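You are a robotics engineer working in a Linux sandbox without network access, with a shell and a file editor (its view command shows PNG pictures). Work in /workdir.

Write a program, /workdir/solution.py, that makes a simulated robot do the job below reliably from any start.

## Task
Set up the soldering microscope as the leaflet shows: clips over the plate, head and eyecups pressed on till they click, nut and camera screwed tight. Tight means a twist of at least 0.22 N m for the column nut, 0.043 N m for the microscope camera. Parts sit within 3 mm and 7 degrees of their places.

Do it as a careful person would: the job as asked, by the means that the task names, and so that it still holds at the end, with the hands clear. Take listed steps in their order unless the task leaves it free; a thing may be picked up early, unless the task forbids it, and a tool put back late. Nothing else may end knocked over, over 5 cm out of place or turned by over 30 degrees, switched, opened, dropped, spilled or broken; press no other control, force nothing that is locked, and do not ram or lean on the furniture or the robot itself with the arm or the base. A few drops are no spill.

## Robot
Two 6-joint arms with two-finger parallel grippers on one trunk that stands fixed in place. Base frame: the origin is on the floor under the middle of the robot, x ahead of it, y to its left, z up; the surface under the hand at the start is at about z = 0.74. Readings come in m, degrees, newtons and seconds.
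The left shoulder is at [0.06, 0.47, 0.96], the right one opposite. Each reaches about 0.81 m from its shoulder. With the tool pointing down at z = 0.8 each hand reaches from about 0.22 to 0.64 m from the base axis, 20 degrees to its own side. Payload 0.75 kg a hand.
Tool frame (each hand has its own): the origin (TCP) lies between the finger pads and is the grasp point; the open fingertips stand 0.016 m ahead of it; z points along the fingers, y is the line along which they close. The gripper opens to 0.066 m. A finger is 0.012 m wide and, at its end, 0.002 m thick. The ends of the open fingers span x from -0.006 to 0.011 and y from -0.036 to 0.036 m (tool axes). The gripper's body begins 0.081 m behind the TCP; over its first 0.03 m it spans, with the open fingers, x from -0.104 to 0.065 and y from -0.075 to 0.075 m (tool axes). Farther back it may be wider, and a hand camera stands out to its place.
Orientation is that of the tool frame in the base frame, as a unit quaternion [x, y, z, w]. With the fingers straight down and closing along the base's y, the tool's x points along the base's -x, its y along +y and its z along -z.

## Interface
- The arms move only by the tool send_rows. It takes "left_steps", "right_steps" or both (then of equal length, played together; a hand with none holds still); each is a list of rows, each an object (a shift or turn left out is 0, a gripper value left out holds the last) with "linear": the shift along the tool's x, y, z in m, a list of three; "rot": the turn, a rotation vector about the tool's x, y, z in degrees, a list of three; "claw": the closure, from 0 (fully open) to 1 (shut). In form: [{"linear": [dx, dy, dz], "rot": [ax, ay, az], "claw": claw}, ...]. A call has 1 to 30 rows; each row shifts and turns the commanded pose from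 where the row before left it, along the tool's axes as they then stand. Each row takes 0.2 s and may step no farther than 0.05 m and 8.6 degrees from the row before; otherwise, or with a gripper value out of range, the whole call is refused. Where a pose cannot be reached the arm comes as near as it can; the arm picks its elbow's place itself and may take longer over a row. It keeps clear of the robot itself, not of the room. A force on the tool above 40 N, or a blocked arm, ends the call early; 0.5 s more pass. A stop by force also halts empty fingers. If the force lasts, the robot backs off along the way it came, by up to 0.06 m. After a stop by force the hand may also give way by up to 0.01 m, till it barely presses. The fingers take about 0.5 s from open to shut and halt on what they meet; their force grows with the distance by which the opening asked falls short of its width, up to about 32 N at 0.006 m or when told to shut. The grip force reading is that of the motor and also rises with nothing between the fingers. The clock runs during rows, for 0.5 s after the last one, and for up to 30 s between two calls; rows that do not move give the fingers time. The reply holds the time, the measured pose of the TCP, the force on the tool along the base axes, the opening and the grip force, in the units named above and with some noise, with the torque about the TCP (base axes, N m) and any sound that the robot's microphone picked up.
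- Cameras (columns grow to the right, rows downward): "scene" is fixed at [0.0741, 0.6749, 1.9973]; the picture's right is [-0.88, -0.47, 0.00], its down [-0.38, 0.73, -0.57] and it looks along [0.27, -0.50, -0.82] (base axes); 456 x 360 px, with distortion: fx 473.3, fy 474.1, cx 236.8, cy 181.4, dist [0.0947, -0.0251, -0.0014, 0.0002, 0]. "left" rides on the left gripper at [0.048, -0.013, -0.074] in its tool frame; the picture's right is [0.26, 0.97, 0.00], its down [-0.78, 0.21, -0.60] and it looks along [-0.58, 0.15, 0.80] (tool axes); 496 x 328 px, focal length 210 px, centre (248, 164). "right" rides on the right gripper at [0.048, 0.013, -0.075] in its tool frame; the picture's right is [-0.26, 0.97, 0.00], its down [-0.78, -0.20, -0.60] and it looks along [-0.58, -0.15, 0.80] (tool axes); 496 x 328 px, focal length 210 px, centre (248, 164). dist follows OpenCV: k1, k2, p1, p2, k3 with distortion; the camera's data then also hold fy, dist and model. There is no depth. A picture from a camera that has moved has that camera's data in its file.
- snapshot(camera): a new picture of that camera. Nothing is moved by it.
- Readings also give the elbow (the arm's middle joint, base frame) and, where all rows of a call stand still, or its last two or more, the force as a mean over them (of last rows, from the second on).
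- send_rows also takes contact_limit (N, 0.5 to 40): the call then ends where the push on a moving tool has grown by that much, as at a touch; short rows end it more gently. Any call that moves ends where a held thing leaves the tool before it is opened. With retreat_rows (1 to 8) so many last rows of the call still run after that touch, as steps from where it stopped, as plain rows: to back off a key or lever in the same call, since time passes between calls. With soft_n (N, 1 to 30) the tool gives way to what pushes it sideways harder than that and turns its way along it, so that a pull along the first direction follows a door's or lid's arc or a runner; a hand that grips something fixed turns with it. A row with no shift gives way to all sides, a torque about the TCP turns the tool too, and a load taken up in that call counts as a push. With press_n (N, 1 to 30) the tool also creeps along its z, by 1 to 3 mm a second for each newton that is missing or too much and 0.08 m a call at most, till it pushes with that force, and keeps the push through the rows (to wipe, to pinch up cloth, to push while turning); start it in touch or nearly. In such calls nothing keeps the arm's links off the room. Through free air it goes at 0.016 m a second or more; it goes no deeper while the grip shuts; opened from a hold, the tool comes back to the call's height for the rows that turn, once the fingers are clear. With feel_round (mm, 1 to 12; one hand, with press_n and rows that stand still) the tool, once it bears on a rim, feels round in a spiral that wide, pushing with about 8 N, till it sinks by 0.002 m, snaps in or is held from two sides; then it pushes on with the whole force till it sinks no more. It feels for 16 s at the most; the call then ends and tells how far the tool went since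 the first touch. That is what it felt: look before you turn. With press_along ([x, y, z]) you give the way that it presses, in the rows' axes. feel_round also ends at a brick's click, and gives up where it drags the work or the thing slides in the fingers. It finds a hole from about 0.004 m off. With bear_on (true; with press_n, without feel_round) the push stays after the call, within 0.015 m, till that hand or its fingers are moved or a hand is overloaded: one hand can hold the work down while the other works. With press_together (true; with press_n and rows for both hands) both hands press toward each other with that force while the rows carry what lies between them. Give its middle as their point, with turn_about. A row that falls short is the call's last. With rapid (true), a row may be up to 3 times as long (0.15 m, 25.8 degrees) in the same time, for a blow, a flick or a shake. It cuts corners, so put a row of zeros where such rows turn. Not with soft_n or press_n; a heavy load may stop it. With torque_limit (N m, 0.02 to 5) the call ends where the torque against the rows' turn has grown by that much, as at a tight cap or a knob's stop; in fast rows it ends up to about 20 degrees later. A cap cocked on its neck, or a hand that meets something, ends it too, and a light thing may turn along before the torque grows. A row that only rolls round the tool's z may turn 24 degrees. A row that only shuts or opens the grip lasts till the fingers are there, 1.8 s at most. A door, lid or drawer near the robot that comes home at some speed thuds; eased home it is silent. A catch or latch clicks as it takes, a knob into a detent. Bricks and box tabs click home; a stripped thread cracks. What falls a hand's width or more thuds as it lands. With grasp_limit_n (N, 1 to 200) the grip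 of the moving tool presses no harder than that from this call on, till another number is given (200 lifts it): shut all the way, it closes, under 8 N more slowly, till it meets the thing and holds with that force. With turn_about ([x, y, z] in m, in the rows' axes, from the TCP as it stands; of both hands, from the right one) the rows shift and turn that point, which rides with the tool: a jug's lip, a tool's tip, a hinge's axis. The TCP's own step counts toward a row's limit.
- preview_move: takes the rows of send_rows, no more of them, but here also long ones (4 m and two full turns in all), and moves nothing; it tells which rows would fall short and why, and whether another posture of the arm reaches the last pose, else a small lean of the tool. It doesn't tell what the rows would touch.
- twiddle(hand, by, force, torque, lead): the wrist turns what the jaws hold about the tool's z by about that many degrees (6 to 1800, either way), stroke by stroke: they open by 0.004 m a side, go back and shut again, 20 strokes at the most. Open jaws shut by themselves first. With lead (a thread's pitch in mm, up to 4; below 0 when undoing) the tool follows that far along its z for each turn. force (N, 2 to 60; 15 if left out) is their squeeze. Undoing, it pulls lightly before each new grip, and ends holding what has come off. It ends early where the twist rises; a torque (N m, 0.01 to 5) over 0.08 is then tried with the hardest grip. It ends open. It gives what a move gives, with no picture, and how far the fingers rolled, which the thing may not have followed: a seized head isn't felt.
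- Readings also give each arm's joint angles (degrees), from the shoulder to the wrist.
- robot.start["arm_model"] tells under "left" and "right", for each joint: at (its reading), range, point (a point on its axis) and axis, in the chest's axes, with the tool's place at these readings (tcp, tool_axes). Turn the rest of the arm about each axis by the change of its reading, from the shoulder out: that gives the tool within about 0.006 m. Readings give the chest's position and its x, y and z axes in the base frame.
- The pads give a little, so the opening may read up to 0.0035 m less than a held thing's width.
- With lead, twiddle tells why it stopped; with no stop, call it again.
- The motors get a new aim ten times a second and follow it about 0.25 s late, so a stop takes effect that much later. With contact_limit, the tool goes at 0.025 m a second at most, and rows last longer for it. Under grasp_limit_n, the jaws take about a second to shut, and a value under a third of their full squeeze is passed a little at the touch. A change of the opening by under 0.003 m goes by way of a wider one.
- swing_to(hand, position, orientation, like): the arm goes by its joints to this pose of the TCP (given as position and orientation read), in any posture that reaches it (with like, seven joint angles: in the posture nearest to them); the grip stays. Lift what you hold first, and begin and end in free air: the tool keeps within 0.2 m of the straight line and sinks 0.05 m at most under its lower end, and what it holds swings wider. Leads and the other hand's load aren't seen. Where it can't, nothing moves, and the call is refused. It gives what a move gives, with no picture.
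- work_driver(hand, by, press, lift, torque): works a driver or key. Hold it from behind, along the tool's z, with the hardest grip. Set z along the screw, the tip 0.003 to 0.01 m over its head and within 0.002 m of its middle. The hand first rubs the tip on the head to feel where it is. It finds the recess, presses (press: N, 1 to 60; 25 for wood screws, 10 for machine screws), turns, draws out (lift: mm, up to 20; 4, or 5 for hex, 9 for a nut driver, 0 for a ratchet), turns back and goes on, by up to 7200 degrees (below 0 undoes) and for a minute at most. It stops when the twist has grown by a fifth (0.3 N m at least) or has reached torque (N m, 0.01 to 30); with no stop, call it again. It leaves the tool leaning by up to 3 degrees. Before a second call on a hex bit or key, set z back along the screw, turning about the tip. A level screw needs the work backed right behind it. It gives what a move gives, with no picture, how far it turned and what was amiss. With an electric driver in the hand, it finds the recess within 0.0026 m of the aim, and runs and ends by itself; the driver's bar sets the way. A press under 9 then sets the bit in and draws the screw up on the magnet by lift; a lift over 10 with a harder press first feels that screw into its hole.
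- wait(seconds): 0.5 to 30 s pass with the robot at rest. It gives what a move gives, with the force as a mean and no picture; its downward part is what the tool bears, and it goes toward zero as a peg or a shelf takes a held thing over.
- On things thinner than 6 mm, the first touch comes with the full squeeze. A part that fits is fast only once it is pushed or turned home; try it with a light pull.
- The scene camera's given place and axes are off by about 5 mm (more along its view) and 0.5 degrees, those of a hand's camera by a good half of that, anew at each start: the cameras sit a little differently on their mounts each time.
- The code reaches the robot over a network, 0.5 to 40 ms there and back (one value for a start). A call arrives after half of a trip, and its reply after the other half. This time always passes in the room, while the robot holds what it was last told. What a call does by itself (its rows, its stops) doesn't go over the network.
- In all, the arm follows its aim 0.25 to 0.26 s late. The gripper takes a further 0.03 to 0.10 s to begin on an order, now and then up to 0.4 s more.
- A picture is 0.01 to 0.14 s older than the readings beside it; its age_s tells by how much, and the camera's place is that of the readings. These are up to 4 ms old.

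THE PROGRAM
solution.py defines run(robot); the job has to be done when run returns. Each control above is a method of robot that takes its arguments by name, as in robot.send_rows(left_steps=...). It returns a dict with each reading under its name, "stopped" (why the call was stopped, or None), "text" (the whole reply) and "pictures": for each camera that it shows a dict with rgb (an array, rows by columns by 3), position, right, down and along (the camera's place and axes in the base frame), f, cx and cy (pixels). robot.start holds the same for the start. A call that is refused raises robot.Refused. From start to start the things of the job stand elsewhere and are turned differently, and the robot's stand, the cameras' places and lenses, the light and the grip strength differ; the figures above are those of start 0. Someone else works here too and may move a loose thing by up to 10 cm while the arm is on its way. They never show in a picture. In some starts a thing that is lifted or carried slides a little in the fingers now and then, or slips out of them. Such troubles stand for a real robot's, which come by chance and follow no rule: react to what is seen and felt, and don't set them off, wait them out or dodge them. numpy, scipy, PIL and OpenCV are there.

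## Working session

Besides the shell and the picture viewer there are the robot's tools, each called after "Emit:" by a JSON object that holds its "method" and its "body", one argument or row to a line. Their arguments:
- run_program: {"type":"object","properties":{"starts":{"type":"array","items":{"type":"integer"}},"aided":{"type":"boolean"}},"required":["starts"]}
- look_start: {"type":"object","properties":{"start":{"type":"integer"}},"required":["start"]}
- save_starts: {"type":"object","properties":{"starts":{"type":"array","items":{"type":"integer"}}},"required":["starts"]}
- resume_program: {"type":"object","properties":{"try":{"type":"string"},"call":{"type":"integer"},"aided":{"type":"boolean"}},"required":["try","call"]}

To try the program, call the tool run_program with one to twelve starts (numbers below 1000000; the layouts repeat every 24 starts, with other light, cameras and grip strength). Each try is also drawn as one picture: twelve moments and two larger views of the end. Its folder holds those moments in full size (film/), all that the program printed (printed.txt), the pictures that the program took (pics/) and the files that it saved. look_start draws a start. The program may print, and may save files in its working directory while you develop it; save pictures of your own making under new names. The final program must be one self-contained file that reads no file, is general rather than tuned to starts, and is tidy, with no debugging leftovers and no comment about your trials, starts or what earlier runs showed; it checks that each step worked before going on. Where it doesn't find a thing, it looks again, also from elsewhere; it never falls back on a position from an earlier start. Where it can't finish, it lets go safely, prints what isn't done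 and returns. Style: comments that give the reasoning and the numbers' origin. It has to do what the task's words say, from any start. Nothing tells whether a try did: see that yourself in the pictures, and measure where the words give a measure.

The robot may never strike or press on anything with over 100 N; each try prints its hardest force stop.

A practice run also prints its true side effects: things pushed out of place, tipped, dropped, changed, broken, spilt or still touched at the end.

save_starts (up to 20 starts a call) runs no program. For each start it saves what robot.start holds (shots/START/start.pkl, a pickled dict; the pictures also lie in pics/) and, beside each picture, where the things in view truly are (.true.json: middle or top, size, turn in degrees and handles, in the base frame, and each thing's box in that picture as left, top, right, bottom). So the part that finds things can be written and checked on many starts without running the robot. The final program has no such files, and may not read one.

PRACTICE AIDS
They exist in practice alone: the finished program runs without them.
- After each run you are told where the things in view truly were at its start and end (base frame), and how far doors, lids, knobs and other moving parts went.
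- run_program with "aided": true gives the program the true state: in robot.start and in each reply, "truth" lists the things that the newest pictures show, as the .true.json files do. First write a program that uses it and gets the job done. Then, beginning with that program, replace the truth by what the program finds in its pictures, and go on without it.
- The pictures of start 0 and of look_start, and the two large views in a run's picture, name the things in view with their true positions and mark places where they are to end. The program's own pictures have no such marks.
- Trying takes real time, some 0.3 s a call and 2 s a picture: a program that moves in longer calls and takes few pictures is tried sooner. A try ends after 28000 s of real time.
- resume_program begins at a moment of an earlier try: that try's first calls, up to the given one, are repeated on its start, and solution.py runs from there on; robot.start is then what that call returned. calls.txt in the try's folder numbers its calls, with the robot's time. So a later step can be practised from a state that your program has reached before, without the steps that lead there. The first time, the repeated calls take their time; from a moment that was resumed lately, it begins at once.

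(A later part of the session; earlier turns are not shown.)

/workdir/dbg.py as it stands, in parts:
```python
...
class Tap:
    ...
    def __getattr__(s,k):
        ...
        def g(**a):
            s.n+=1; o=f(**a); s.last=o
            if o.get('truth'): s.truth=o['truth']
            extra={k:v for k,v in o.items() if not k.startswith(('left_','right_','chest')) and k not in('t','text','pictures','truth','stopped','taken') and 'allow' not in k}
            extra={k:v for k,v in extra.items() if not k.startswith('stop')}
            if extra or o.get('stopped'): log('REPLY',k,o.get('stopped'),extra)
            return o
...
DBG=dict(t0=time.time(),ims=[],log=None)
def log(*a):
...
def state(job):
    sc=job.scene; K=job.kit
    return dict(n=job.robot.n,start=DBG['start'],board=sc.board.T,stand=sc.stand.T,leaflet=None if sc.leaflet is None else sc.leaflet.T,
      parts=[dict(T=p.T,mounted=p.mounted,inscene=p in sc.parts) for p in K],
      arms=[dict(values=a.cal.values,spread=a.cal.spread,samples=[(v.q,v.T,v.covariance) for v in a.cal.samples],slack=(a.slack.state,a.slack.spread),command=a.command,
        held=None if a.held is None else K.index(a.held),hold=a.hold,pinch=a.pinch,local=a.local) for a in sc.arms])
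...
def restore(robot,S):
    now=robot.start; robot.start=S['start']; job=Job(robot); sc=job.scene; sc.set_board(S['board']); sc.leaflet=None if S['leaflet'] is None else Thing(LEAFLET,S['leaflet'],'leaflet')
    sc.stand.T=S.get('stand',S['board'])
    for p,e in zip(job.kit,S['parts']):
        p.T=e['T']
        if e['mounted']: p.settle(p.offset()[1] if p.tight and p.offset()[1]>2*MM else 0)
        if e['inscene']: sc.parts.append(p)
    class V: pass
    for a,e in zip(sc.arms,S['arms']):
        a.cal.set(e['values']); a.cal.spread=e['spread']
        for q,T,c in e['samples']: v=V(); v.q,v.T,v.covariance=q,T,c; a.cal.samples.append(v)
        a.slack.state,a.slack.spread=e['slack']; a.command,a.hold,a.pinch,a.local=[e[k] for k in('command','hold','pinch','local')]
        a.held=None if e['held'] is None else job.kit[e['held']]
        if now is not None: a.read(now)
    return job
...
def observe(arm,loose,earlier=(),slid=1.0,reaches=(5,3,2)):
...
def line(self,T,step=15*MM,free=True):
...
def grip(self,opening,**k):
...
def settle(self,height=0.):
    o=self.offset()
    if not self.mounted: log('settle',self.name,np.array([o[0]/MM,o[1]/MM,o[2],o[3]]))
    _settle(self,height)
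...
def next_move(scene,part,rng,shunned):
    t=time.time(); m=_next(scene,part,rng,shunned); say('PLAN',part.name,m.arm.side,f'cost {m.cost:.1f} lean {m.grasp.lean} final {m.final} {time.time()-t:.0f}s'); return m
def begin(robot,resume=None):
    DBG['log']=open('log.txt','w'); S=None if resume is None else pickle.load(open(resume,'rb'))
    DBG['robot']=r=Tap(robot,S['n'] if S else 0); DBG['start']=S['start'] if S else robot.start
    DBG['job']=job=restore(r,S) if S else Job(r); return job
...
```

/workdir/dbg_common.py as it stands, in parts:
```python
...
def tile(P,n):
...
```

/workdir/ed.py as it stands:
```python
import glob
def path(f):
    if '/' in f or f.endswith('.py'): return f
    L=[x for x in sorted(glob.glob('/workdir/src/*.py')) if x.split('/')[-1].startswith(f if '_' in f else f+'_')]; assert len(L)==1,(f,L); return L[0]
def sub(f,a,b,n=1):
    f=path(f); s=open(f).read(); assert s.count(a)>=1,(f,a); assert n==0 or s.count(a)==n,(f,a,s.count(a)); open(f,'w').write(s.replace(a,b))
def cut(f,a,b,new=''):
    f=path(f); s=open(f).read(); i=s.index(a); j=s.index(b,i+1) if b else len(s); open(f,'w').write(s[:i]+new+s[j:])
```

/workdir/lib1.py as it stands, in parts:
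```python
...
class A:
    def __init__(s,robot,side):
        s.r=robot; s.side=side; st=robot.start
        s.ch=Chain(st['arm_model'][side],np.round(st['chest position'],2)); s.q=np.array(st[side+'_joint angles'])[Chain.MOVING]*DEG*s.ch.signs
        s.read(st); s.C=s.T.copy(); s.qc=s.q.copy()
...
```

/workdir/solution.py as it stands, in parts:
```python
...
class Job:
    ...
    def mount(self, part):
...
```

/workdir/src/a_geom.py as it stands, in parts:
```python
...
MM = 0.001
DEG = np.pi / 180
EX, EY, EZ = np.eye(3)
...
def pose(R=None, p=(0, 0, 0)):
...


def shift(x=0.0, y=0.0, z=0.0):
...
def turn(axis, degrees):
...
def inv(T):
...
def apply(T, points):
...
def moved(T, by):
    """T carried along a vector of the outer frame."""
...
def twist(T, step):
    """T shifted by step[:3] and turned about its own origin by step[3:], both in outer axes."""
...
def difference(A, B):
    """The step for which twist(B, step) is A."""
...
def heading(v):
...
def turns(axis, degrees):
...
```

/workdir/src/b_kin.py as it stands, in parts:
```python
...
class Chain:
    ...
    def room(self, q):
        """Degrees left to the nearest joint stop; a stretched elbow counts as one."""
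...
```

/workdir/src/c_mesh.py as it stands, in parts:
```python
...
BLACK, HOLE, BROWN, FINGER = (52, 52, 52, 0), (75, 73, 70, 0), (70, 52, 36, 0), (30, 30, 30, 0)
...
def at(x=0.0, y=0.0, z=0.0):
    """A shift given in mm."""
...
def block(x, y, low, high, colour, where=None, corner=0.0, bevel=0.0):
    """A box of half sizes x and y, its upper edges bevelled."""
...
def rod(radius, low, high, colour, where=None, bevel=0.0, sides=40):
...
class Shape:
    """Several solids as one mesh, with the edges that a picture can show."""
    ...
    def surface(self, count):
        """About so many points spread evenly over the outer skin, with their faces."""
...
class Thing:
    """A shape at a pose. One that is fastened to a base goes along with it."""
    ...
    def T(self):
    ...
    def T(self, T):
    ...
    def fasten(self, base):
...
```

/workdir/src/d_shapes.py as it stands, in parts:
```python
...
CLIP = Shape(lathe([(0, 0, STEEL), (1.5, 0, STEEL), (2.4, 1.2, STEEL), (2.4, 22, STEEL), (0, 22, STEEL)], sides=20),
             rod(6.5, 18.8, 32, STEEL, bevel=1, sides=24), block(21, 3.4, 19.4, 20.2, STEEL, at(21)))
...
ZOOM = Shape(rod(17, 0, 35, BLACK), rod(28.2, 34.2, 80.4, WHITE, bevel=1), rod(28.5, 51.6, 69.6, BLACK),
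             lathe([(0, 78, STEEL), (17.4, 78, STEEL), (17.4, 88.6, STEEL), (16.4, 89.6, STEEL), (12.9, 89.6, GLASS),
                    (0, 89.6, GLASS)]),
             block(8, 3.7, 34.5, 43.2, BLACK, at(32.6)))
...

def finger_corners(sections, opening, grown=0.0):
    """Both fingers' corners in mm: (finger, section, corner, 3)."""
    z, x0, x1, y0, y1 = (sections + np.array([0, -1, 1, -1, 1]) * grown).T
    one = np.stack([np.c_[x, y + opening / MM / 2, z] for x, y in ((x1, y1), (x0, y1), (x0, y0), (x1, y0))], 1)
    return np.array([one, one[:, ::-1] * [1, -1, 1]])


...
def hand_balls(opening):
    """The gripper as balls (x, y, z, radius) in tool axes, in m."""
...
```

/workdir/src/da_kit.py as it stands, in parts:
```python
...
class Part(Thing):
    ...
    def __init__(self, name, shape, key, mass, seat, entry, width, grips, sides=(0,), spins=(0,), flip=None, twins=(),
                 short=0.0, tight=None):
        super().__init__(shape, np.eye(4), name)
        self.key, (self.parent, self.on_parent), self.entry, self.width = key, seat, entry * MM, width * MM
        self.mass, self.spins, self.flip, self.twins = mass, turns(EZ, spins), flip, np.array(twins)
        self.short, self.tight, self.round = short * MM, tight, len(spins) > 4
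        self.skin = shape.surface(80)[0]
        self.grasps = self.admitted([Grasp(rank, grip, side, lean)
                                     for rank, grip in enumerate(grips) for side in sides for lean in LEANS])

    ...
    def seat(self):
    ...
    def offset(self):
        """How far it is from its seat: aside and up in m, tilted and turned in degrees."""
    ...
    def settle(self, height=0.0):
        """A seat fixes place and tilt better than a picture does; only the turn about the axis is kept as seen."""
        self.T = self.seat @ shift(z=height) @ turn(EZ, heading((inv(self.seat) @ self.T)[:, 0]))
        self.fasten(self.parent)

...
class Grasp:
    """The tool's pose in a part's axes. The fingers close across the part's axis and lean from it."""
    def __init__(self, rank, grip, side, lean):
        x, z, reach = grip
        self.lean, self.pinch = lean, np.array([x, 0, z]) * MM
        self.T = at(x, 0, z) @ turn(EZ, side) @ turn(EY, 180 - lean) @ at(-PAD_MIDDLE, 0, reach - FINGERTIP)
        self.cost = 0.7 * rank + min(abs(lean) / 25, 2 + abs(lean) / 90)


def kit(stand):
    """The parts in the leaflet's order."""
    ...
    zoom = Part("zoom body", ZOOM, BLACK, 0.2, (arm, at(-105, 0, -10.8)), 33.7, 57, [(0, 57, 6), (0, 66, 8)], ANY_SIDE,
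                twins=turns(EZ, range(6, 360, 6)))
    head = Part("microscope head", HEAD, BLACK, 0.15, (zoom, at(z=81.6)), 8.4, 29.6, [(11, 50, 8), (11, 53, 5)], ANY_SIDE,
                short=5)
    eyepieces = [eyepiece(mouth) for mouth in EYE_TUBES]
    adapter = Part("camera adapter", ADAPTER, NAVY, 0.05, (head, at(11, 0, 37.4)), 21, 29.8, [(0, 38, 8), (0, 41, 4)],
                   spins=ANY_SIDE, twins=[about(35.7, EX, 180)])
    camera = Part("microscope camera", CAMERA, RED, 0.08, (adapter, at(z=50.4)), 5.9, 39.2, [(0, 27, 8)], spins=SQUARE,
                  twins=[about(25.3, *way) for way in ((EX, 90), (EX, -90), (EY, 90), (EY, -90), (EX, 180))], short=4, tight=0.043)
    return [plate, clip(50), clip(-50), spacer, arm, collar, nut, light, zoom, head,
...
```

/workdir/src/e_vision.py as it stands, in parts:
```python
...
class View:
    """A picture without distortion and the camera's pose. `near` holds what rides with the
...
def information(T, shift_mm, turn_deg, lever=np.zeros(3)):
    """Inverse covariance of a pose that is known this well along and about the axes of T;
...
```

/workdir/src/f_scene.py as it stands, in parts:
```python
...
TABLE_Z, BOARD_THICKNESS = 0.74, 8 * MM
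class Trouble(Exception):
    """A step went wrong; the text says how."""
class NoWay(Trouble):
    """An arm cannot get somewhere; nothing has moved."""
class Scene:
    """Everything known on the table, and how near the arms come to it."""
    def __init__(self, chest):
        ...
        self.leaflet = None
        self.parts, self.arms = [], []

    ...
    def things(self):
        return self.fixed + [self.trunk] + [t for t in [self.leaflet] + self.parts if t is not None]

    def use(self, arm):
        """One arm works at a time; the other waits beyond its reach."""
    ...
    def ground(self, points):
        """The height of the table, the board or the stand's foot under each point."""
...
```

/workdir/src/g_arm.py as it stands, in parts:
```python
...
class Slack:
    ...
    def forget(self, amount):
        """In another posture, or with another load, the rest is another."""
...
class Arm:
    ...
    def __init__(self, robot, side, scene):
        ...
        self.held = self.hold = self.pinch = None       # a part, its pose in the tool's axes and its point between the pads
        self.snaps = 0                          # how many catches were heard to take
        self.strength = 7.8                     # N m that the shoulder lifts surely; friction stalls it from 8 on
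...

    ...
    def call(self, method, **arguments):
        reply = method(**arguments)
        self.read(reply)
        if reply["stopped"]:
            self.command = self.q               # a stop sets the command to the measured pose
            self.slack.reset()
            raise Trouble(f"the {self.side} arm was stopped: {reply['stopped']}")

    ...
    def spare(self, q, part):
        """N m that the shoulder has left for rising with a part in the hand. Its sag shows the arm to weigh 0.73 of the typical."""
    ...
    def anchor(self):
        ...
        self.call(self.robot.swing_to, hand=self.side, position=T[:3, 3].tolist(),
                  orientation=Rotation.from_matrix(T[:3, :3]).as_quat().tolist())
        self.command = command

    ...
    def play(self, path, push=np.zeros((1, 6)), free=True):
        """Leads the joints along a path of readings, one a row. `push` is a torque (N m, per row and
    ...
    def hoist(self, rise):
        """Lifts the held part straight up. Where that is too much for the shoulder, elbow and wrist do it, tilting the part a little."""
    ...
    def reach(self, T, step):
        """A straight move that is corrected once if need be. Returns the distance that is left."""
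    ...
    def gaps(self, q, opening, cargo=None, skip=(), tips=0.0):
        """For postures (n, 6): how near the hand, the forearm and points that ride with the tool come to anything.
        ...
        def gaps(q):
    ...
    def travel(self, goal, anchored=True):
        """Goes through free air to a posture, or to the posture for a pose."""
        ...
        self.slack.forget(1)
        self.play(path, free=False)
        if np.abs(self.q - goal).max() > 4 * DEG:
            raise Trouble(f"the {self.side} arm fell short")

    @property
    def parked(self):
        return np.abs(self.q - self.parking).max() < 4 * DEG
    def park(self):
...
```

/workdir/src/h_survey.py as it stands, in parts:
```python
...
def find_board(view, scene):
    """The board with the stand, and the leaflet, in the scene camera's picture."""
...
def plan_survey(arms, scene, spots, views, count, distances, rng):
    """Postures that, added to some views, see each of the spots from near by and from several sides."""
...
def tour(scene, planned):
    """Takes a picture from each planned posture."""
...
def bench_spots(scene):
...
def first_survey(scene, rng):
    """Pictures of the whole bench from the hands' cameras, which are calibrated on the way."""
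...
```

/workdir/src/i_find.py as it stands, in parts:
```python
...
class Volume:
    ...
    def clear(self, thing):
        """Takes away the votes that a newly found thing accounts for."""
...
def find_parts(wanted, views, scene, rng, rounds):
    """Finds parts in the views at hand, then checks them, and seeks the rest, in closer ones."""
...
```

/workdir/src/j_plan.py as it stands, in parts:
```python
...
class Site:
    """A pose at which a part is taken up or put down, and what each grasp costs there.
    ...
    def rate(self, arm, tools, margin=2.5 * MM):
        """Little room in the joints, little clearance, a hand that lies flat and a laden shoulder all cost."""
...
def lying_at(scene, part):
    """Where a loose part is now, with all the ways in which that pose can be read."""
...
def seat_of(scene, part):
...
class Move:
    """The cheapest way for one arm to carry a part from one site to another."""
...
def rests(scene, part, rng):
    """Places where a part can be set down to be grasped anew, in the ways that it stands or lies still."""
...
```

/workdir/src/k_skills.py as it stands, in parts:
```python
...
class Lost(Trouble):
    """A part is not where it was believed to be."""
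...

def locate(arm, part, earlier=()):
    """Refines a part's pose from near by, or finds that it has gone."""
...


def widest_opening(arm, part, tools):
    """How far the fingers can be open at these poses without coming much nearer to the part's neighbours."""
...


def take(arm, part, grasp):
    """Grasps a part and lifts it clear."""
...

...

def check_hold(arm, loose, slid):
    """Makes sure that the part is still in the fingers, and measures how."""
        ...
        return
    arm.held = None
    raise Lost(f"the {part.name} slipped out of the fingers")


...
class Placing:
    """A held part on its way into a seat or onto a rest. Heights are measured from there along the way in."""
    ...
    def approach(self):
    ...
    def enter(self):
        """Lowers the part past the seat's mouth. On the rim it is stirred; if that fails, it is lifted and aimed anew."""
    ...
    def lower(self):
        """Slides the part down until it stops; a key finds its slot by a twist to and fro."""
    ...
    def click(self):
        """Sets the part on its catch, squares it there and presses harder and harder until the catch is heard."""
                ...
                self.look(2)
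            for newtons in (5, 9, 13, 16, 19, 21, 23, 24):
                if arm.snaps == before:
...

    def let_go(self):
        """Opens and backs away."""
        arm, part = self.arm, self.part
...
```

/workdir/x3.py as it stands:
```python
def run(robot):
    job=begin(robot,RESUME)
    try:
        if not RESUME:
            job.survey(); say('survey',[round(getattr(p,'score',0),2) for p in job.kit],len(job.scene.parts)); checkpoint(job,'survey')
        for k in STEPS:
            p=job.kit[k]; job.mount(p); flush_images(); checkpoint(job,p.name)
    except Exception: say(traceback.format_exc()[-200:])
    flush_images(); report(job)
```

```bash
cd /workdir; cat > src/l_screw.py <<'E'


# ---------------------------------------------------------------- screwing

SLIP_LEVER = 25 * MM            # fingers slip round a knob of this size at a twist of at least this times their force


class Stroke:
    """The longest clockwise sweep that an arm can make about a part's axis. The arms seldom reach the
    top of the microscope with an upright hand, so the hand leans and goes round on a cone."""

    def __init__(self, arm, part):
        self.arm, self.part, self.merit = arm, part, 0
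        self.opening = min(2 * np.linalg.norm(part.skin[:, :2], axis=1).max() + 12 * MM, arm.WIDEST)
        angles = np.arange(360, -360, -5)
        for grasp in part.grasps:
            if abs(grasp.lean) > 45 or grasp.rank:
                continue
            tools = self.frame @ turns(EZ, angles[:72]) @ grasp.T
            q = arm.angles(np.array([tools, tools @ at(z=-45), shift(z=-part.short) @ tools]))
            good = arm.room(q).min(0) > 7
            good[good] = arm.gaps(q[2, good], self.opening, skip=[part, part.parent]) > 4 * MM
            good, q = np.tile(good, 2), np.tile(q[0], (2, 1))
            first = 0
            for k in range(1, len(angles)):
                if not (good[k - 1] and good[k]) or np.abs(q[k] - q[k - 1]).max() > 20 * DEG:
                    first = k
                # A square is turned by whole quarters, with 10 degrees to spare.
                length = min(angles[first] - angles[k], 200)
                length = length * (length >= 40) if part.round else max(length - 10, 0) // 90 * 90
                if length / (1 + abs(grasp.lean) / 25) > self.merit:
                    self.merit, self.grasp = length / (1 + abs(grasp.lean) / 25), grasp
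                    self.first, self.last = angles[k] + length + 10 * (not part.round), angles[k] + 5 * (not part.round)

    @property
    def frame(self):
        return pose(self.part.seat[:3, :3], self.part.T[:3, 3])

    @property
    def start(self):
        """Where the fingers take hold; on a square that is at two flats."""
        return self.first - (0 if self.part.round else (self.first - self.part.offset()[3]) % 90)

    def tool(self, angle):
        return self.frame @ turn(EZ, angle) @ self.grasp.T

    def sweep(self, start, end, free):
        angles = np.linspace(start, end, int(abs(end - start) / 8) + 2)[1:]
        path = self.arm.angles(np.array([shift(z=(not free) * -MM) @ self.tool(angle) for angle in angles]))
        if np.isnan(path).any():
            raise NoWay(f"the {self.arm.side} arm does not reach round the {self.part.name}")
        self.arm.play(path, free=free)

    def once(self):
        """The grip is the torque wrench: set to slip at twice the twist asked for. Slipping, the fingers climb
        the part's corners, which shows in their opening. Returns whether they did."""
        arm, part = self.arm, self.part
        arm.grip(0, newtons=2 * part.tight / SLIP_LEVER)
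        if arm.opening < part.width - 7 * MM:
            raise Trouble(f"the fingers missed the {part.name}")
        marks = np.linspace(self.start, self.last, int((self.start - self.last - 1) / 31) + 2)
        narrowest, slipped = arm.opening, False
        for start, end in zip(marks, marks[1:]):
            self.sweep(start, end, False)
            slipped |= arm.opening > narrowest + (1.5 if part.round else 4) * MM
            narrowest = min(narrowest, arm.opening)
            if not part.round:
                if slipped:
                    break
                part.T = part.T @ turn(EZ, end - start)
        arm.grip(self.opening)
        locate(arm, part)
        return slipped, end

    def work(self):
        """Turns the part until it is down and has twice refused to follow."""
        arm, part, refusals = self.arm, self.part, 0
        close_in(arm, part, lambda: self.tool(self.start), self.opening)
        # The nut has seven turns to go and the camera five; a few more are granted.
        for _ in range(int(11 * 360 / (self.first - self.last))):
            slipped, end = self.once()
            refusals += slipped
            if refusals == 2:
                break
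            self.sweep(end, self.start, True)
            if np.linalg.norm(arm.tool()[:3, 3] - self.tool(self.start)[:3, 3]) > 2 * MM:
                arm.line(self.tool(self.start), 3 * MM)
        withdraw(arm)
        if refusals < 2 or part.offset()[1] > 2.8 * MM:
            raise Trouble(f"the {part.name} does not come tight")


def steadied_stroke(scene, part):
    """For a part whose base would spin along: the arm that holds that base from the side, its pose in the base's
    axes, and the other arm's stroke."""
    base, plans = part.parent, []
    holds = (base.spins @ np.array([Grasp(0, (0, 33, 8), 0, lean).T for lean in (-90, -75, 75, 90)])[:, None]).reshape(-1, 4, 4)
    for holder, turner in itertools.permutations(scene.arms):
        costs = Site(scene, base, base.T, run=0).rate(holder, base.T @ holds)
        for k in np.argsort(costs)[:4]:
            if costs[k] < np.inf:
                scene.hands = [Thing(HAND, base.T @ holds[k])]
                stroke = Stroke(turner, part)
                plans += [(costs[k] + 200 / stroke.merit, holder, holds[k], stroke)] if stroke.merit else []
                scene.hands = []
    if not plans:
        raise NoWay(f"the hands cannot hold the {base.name} and turn the {part.name}")
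    return min(plans, key=lambda plan: plan[0])[1:]


def screw_home(scene, part):
    if part.parent is scene.stand:
        stroke = max((Stroke(arm, part) for arm in scene.arms), key=lambda stroke: stroke.merit)
        if not stroke.merit:
            raise NoWay(f"no hand can turn the {part.name}")
        scene.use(stroke.arm)
        stroke.work()
    else:
        holder, hold, stroke = steadied_stroke(scene, part)
        close_in(scene.use(holder), part.parent, lambda: part.parent.T @ hold)
        close_on(holder, part.parent)
        scene.hands = [Thing(HAND, holder.tool())]
        stroke.work()
        stroke.arm.park()
        scene.hands = []
        withdraw(holder)
        part.parent.settle()
    part.settle()
    part.done = True
E
cat > src/m_job.py <<'E'


# ---------------------------------------------------------------- the job

class Job:
    def __init__(self, robot):
        self.robot, self.rng = robot, np.random.default_rng(0)
        self.scene = scene = Scene(np.round(robot.start["chest position"], 2))
        scene.arms = [Arm(robot, side, scene) for side in ("left", "right")]
        self.kit = kit(scene.stand)

    def survey(self):
        scene = self.scene
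        find_board(View(self.robot.start["pictures"]["scene"]), scene)
        scene.use(None)
        find_board(View(self.robot.snapshot(camera="scene")["pictures"]["scene"]), scene)
        find_parts(self.kit, first_survey(scene, self.rng), scene, self.rng, 4)

    def seek(self, part):
        """Looks for a part round the place where it was last seen, then over the whole bench."""
        scene, spots = self.scene, bench_spots(self.scene)
        near = spots[np.linalg.norm((spots - part.middle)[:, :2], axis=1) < 0.14]
        for arm in scene.arms:
            if arm.opening < arm.WIDEST - 3 * MM:
                arm.grip(arm.WIDEST)
        for places, count, rounds in ((near, 5, 2), (spots, 16, 4)):
            if len(places):
                views = tour(scene, plan_survey(scene.arms, scene, places, [], count, (0.2, 0.32), self.rng))
                if find_parts([part], views, scene, self.rng, rounds):
                    return
        raise Trouble(f"the {part.name} is nowhere to be seen")

    def put(self, arm, site, final):
        """Takes the held part to its seat or to a rest, lets go and checks where it stays."""
        part, placing = arm.held, Placing(arm, site, final)
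        placing.approach()
        if final and part.short and not part.tight:
            placing.click()
        else:
            if placing.entry > 3 * MM or final:
                placing.enter()
            placing.lower()
        withdraw(arm)
        if not final:
            locate(arm, part)
        elif is_seated(arm, part):
            part.done = not part.tight
        else:
            raise Trouble(f"the {part.name} is not in its place")

    def set_down(self, arm):
        """Frees a hand: its part goes back to where it lay, or to the nearest rest that this hold allows."""
        part = arm.held
        sites = [Site(self.scene, part, arm.source, run=36 * MM)] + rests(self.scene, part, self.rng)
        costs = [site.rate(arm, site.T @ site.variants @ inv(arm.hold), 0).min() + 10 * np.linalg.norm(site.T[:3, 3] - part.middle)
                 for site in sites]
        self.put(arm, sites[np.argmin(costs + self.rng.random(len(sites)))], False)

    def step(self, part, shunned):
        """Does the next thing that a part needs, whatever state it is in."""
        scene = self.scene
        holding = [arm for arm in scene.arms if arm.held is part]
        if holding:
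            # After a mishap the same hold gets one more try.
            arm, holding[0].retried = holding[0], holding[0].retried + 1
            return self.put(arm, seat_of(scene, part), True) if arm.retried == 1 else self.set_down(arm)
        if part.mounted:
            return screw_home(scene, part)
        if part not in scene.parts:
            self.seek(part)
        self.choose_among_twins(part)
        move = next_move(scene, part, self.rng, shunned)
        shunned.append((move.arm, move.grasp))
        part.T = part.T @ move.taken
        take(scene.use(move.arm), part, move.grasp)
        self.put(move.arm, move.target, move.final)
        shunned.clear()

    def choose_among_twins(self, part):
        """Of two equal parts, the one that is much easier to bring to this seat takes it."""
        scene = self.scene
        for twin in scene.parts:
            if twin.shape is part.shape and twin is not part and not twin.mounted:
                own, other = (Move(lying_at(scene, one), Site(scene, one, part.seat, part.seat[:3, 2], part.entry + 22 * MM), scene.arms).cost
                              + Move(lying_at(scene, two), Site(scene, two, twin.seat, twin.seat[:3, 2], part.entry + 22 * MM), scene.arms).cost
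                              for one, two in ((part, twin), (twin, part)))
                if other < own - 1:
                    part.T, twin.T = twin.T, part.T

    def recover(self):
        """Brings both hands into free air, and finds out whether they still hold what they did."""
        scene = self.scene
        for arm in sorted(scene.arms, key=lambda arm: arm.opening < 35 * MM):
            if arm.held is not None:
                arm.call(self.robot.wait, seconds=1)
                try:
                    check_hold(arm, {}, 2)
                    lift_clear(arm)
                except Lost:
                    arm.grip(arm.WIDEST / 2)
            elif arm.engaged is not None:
                withdraw(arm)
                if scene.hands:
                    arm.park()
                scene.hands = []

    def complete(self, part):
        """Each mishap is followed by a fresh start from what is seen, up to a dozen steps for a part."""
        shunned, trouble = [], None
        for _ in range(12):
            try:
                if trouble:
                    self.recover()
                trouble = None
                self.step(part, shunned)
            except Trouble as mishap:
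                trouble = mishap
                print(f"Trying again: {trouble}.")
            if part.done:
                return
        raise trouble or Trouble(f"the {part.name} cannot be brought to its place")

    def leave(self):
        """Lets go of everything where it can stay, and takes the hands clear."""
        for _ in range(4):
            try:
                self.recover()
                for arm in self.scene.arms:
                    if arm.held is not None:
                        self.set_down(arm)
                return self.scene.use(None)
            except Trouble as trouble:
                print(f"While leaving: {trouble}.")


def run(robot):
    job = Job(robot)
    try:
        job.survey()
        for part in job.kit:
            job.complete(part)
    except Trouble as trouble:
        print(f"Giving up: {trouble}.")
    job.leave()
    left = [part.name for part in job.kit if not part.done]
    print("Not done: " + ", ".join(left) + "." if left else "The microscope is set up.")
E
cat > e.py <<'E'
from ed import *
cut('k_sk','def locate(','def widest_opening','''def lose(scene, part, how):
    scene.parts.remove(part)
    part.fasten(None)
    return Lost(f"the {part.name} {how}")


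def sight(arm, part, shift_mm, turn_deg, reaches, earlier=()):
    """Fits a part that may be off by so much; returns the view and the share of the part's edges found."""
    view, found = observe(arm, {part: information(part.T, shift_mm, turn_deg, part.T[:3, :3] @ part.shape.middle)},
                          earlier, reaches=reaches)
    return view, found[part][0]


def locate(arm, part, earlier=()):
    """Refines a part's pose from near by, or finds that it has gone. A mounted one can only turn and rise."""
    if part.mounted:
        part.settle(part.offset()[1])
        return sight(arm, part, 1, (1, 1, 12), (10, 6, 3, 2))[0]
    before = part.T.copy()
    for doubt in ((2, 5, (7, 4, 2, 2)), (6, 12, (16, 10, 5, 3, 2))):
        view, share = sight(arm, part, *doubt, earlier)
        if share > 0.5:
            return view
        part.T = before.copy()
    raise lose(arm.scene, part, "is not where it was")


def is_seated(arm, part):
    """Whether a part that was let go sits in its place. One picture tells little of depth and tilt, so a
    free fit that strays still counts if the part fits the picture as well in its seat."""
    height = part.short if part.tight else 0
    freely = sight(arm, part, 2, 4, (7, 4, 2, 2))[1]
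    seen, (aside, up, tilt, turned) = part.T.copy(), part.offset()
    part.settle(height)
    if not (freely > 0.45 and aside < 2.5 * MM and abs(up - height) < 2.5 * MM and tilt < 5):
        if sight(arm, part, 0.8, (1, 1, 3), (4, 2, 2))[1] < max(freely - 0.07, 0.4):
            part.fasten(None)
            part.T = seen
            locate(arm, part)
            return False
        turned = part.offset()[3]
        part.settle(height)
    if part.shape is CLIP and abs(turned) > 4:          # nothing holds it to its direction
        part.fasten(None)
    return part.mounted


''')
cut('k_sk','def take(arm, part, grasp):','def check_hold','''def close_in(arm, part, aim, opening=None):
    """Brings the open fingers round a part, to the pose that `aim` gives for where it is seen."""
    def tool(back):
        tips = apply(aim(), hand_balls(part.width)[:, :3])
        low = (tips[:, 2] - arm.scene.ground(tips)).min()
        return moved(aim(), max(1 * MM - low, 0) * EZ) @ at(z=-back)

    wide = opening or widest_opening(arm, part, [tool(45), tool(20)])
    if wide < arm.opening - 3 * MM:
        arm.grip(wide)
    arm.travel(tool(45))
    if wide > arm.opening + 3 * MM:
        arm.grip(wide)
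    planned = part.T.copy()
    first = locate(arm, part)
    if np.linalg.norm(apply(part.T, part.skin) - apply(planned, part.skin), axis=1).max() > 9 * MM:
        raise Trouble(f"the {part.name} lies otherwise than it seemed to")
    arm.engaged = part
    arm.line(tool(20), 8 * MM)
    locate(arm, part, [first])
    narrower = opening or min(widest_opening(arm, part, [tool(10), tool(0)]), part.width + 24 * MM)
    if narrower < arm.opening - 3 * MM:
        arm.grip(narrower)
    arm.reach(tool(8), 5 * MM)
    if arm.reach(tool(0), 3 * MM) > 3.5 * MM:
        raise Trouble(f"the fingers do not get round the {part.name}")


def close_on(arm, part):
    arm.grip(0)
    if not -5 * MM < arm.opening - part.width < 2.5 * MM:
        raise Trouble(f"the fingers missed the {part.name}")


def withdraw(arm):
    """Opens the fingers and backs them away from a part."""
    part, here = arm.engaged, arm.tool()
    opening = min(widest_opening(arm, part, [here, here @ at(z=-15)]), part.width + 16 * MM)
    arm.held = None
    if arm.opening < opening - 2 * MM:
        arm.grip(opening)
    arm.slack.forget(1)
    arm.engaged = None
    arm.line(here @ at(z=-12), 4 * MM, free=False)
    arm.line(here @ at(z=-40), 12 * MM)


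def take(arm, part, grasp):
    """Grasps a part and lifts it clear."""
    close_in(arm, part, lambda: part.T @ grasp.T)
    # Closing centres the part between the pads and squares it to them; along them it stays as it was.
    seen = difference(inv(arm.tool()) @ part.T @ pose(None, grasp.pinch), inv(grasp.T) @ pose(None, grasp.pinch))
    hold = twist(inv(grasp.T) @ pose(None, grasp.pinch), seen * [1, 0, 1, 0, 1, 0]) @ pose(None, -grasp.pinch)
    close_on(arm, part)
    arm.held, arm.hold, arm.pinch, arm.source, arm.retried = part, hold, grasp.pinch, part.T, 0
    arm.slack.forget(1)
    lift_clear(arm)
    check_hold(arm, {}, 1.5)


def lift_clear(arm):
    """Draws the held part out of its seat, or up from the bench and from what holds it there."""
    part = arm.held
    aside, up, tilt, _ = part.offset()
    if aside < 8 * MM and tilt < 20 and -5 * MM < up < part.entry + 10 * MM:
        arm.line(moved(arm.tool(), (part.entry + 20 * MM - up) * part.seat[:3, 2]), 5 * MM, free=False)
    elif apply(part.T, part.skin)[:, 2].min() < TABLE_Z + 35 * MM:
        arm.hoist(30 * MM)


''')
sub('k_sk','''    arm.held = None
    raise Lost(f"the {part.name} slipped out of the fingers")''','''    arm.held = arm.engaged = None
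    raise lose(arm.scene, part, "slipped out of the fingers")''')
cut('k_sk','''
    def let_go(self):''',None,'')
sub('k_sk','for newtons in (5, 9, 13, 16, 19, 21, 23, 24):','for newtons in (2, 5, 9, 13, 16, 19, 21, 23, 24):')
sub('da_','''        self.lean, self.pinch = lean,''','''        self.rank, self.lean, self.pinch = rank, lean,''')
sub('da_','''        self.skin = shape.surface(80)[0]
''','''        self.skin, self.done = shape.surface(80)[0], False
''')
sub('da_','''        self.T = self.seat @ shift(z=height) @ turn(EZ, heading((inv(self.seat) @ self.T)[:, 0]))
''','''        turned = 0 if self.shape is ZOOM else heading((inv(self.seat) @ self.T)[:, 0])      # a key holds the zoom body
        self.T = self.seat @ shift(z=height) @ turn(EZ, turned)
''')
sub('da_','short=4, tight=0.043','short=3.5, tight=0.043')
sub('g_arm','''        self.snaps = 0 ''','''        self.source, self.retried = None, 0     # where that part lay, and how often placing it went wrong
        self.engaged = None                     # the part that the fingers are round
        self.snaps = 0 ''')
sub('g_arm','''        reply = method(**arguments)
''','''        try:
            reply = method(**arguments)
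        except self.robot.Refused as refusal:
            raise NoWay(f"the {self.side} arm refused a move: {refusal}")
''')
sub('g_arm','''orientation=Rotation.from_matrix(T[:3, :3]).as_quat().tolist())''','''orientation=Rotation.from_matrix(T[:3, :3]).as_quat().tolist(), like=list(self.reply[self.side + "_joint angles"]))''')
sub('g_arm','''        self.play(path, free=False)
        if np.abs''','''        try:
            self.play(path, free=False)
        except Trouble:
            self.strength -= 0.2 * (self.spare(self.q, self.held) < 1)          # it may have stalled
            raise
        if np.abs''')
sub('f_sc','self.parts, self.arms = [], []','self.parts, self.arms, self.hands = [], [], []      # `hands`: one that holds the work for the other')
sub('f_sc','[self.leaflet] + self.parts if','[self.leaflet] + self.parts + self.hands if')
sub('d_sh','''def finger_corners(''','''# A hand that is shut on the camera adapter, as an obstacle to the other.
HAND = Shape(*[block(x, y, low, high, FINGER, at(2)) for x, y, low, high in
               ((8, 20, 5, 17), (12, 26, -10, 5), (20, 37, -36, -10), (29, 42, -76, -36))],
             block(85, 78, -125, -66, FINGER, at(-19)), rod(40, -260, -120, FINGER))


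def finger_corners(''')
sub('dbg.py',"if e['mounted']: p.settle(","p.done=e.get('done',e['mounted'] and not(p.tight and p.offset()[1]>2*MM))\n        if e['mounted']: p.settle(")
sub('dbg.py',"mounted=p.mounted,","mounted=p.mounted,done=p.done,")
sub('dbg.py',"    if not self.mounted: log('settle'","    if not self.mounted and 'job' in DBG: log('settle'")
sub('dbg.py',"def begin(",'''_once=Stroke.once; _sweep=Stroke.sweep
def sweep_(self,a,b,free):
    _sweep(self,a,b,free)
    if not free: DBG['taus']=DBG.get('taus','')+f" {np.array(self.arm.reply[self.arm.side+'_moment'])@self.arm.tool()[:3,2]:.2f}/{self.arm.opening/MM:.1f}"
def once(self):
    DBG['taus']=''; a=self.start; r=_once(self); T=[(x['centre'],x['yaw']) for x in DBG['robot'].truth or [] if x['name'] in(self.part.name,self.part.parent.name)]
    log(f'STROKE {self.arm.side} lean {self.grasp.lean} {a:.0f}->{r[1]:.0f} slip {r[0]} h {self.part.offset()[1]/MM:.1f}',DBG['taus'],T); return r
Stroke.once=once; Stroke.sweep=sweep_
_print=print
def print(*a,**k):
    if 'file' not in k and DBG['log'] and not str(a[0]).startswith('['): log('PRINT',*a); a=(f"[{DBG['robot'].n}]",)+a
    _print(*a,**k)
def begin(''')
sub('x3.py','job.mount(p)','job.complete(p)')
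E
python3 e.py && cat build.sh go.sh res.sh; cat dbg_common.py | head -30; cat t17.py
```

```text
#!/bin/bash
# build.sh [extra files]: solution = src + extras
cat src/*.py > solution.py
for f in "$@"; do echo >> solution.py; cat $f >> solution.py; done
python -m py_compile solution.py && wc -l solution.py
#!/bin/bash
# go.sh driver.py 'RESUME expr' 'STEPS expr'
./build.sh dbg_common.py dbg.py $1 && printf "\nRESUME=$2\nSTEPS=$3\n" >> solution.py
#!/bin/bash
# res.sh driver try call steps
./go.sh $1 "'/workdir/runs/$2/ck_$3.pkl'" "$4"
def draw(v,things,wanted,s=2):
    im=cv2.resize((255*(v.rgb[...,::-1]/255.)**.75).astype('u1'),None,fx=s,fy=s,interpolation=cv2.INTER_CUBIC)
    o=Outline(v,things,list(wanted),spacing=2); off,cr=o.search(v,2); ok=((cr>.2)&(np.abs(off)<.9)).any(1)
    for p,su,k in zip(o.uv,o.sure,ok): cv2.circle(im,tuple(((p+.5)*s*16-8).astype(int)),14,((0,255,0) if su else (255,255,0)) if k else ((0,0,255) if su else (255,0,255)),-1,cv2.LINE_AA,4)
    return im
def tile(P,n):
    h=max(p.shape[0] for p in P); w=max(p.shape[1] for p in P)
    P=[np.pad(p,((0,h-p.shape[0]),(0,w-p.shape[1]),(0,0))) for p in P]
    P=P+[P[0]*0+255]*(-len(P)%n); return np.vstack([np.hstack(P[i:i+n]) for i in range(0,len(P),n)])
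def mmdeg(d): return np.r_[d[:3]/MM,d[3:]/DEG]
STANDS={0:(.442,-.099),1:(.342,.05),22:(.342,.05),7:(.442,.05),11:(.442,.05),8:(.342,.15),13:(.342,.15),9:(.392,.05),18:(.392,.05),10:(.392,-.2),16:(.392,-.2),20:(.392,-.2),15:(.392,.1),23:(.392,.1),19:(.392,-.1)}
def stand_of(s): return np.r_[STANDS.get(s%24,(.392,0)),.748]
class Fake:
    def __init__(s,n): s.start=pickle.load(open(f'/workdir/shots/{n}/start.pkl','rb'))
exec(open('lib.py').read()); exec(open('loadsv.py').read())
def dry(sc,parts,rng):
    for p in parts:
        t=time.time(); out=[]
        for k in range(4):
            try: m=next_move(sc,p,rng,[])
            except Trouble as e: out.append('NONE'); break
            out.append(f"{m.arm.side[0]} {m.cost:.1f} lean {m.grasp.lean}"); p.T=m.target.T@m.given
            if m.final: break
        p.T=p.seat
        print(f'   {p.name[-7:]} {time.time()-t:.0f}s',' > '.join(out),end=';')
if __name__=='__main__':
  for s in map(int,sys.argv[1:]):
    sc,arms,views,sv,D=load_survey(f'sv/{s}.pkl'); sc.arms=arms; rng=np.random.default_rng(0)
    parts=kit(sc.stand)
    for p,(n,T) in zip(parts,pickle.load(open(f'sv/{s}_parts.pkl','rb'))): p.T=T
    sc.parts=list(parts); print('\nstart',s); dry(sc,parts,rng)
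```

```bash
cd /workdir; ls; wc -l src/*; cat build.sh go.sh res.sh lg.sh
```

```text
__pycache__
an.py
ba0.py
ba1.py
ba2.py
ba_state0.pkl
ba_state1.pkl
ba_state2.pkl
ba_state3.pkl
build.sh
cams.pkl
chk_kin.py
crop.py
crops.py
dbg.py
dbg_common.py
dims.json
e.py
e1.py
e2.py
e3.py
e4.py
e5.py
e6.py
ed.py
geo.py
go.sh
lg.sh
lib.py
lib0.py
lib1.py
loadsv.py
off.py
old
pics
plot.py
rect.py
res.sh
runs
shapes_t.py
shots
solution.py
src
start0
sv
t1.py
t10.py
t11.py
t12.py
t13.py
t14.py
t15.py
t16.py
t17.py
t18.py
t19.py
t2.py
t20.py
t3.py
t4.py
t5.py
t6.py
t7.py
t8.py
t9.py
tr.py
v
view.py
views.py
x1.py
x2.py
x3.py
x4.py
   110 src/a_geom.py
    87 src/b_kin.py
   166 src/c_mesh.py
    88 src/d_shapes.py
   120 src/da_kit.py
   278 src/e_vision.py
    68 src/f_scene.py
   375 src/g_arm.py
   147 src/h_survey.py
   242 src/i_find.py
   138 src/j_plan.py
   281 src/k_skills.py
   129 src/l_screw.py
   146 src/m_job.py
  2375 total
#!/bin/bash
# build.sh [extra files]: solution = src + extras
cat src/*.py > solution.py
for f in "$@"; do echo >> solution.py; cat $f >> solution.py; done
python -m py_compile solution.py && wc -l solution.py
#!/bin/bash
# go.sh driver.py 'RESUME expr' 'STEPS expr'
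./build.sh dbg_common.py dbg.py $1 && printf "\nRESUME=$2\nSTEPS=$3\n" >> solution.py
#!/bin/bash
# res.sh driver try call steps
./go.sh $1 "'/workdir/runs/$2/ck_$3.pkl'" "$4"
#!/bin/bash
# lg.sh RUN FROM [TO]
awk -v a=$2 -v b=${3:-99999} '{n=substr($1,2)+0} /^\[/{p=(n>=a&&n<=b)} p' runs/$1*/log.txt | grep -v "off seat" | sed -e 's/look local \[[^]]*\] stand \[[^]]*\]/look/' | grep -v "${X:-   line\|mass}" | cut -c1-${W:-200}
```

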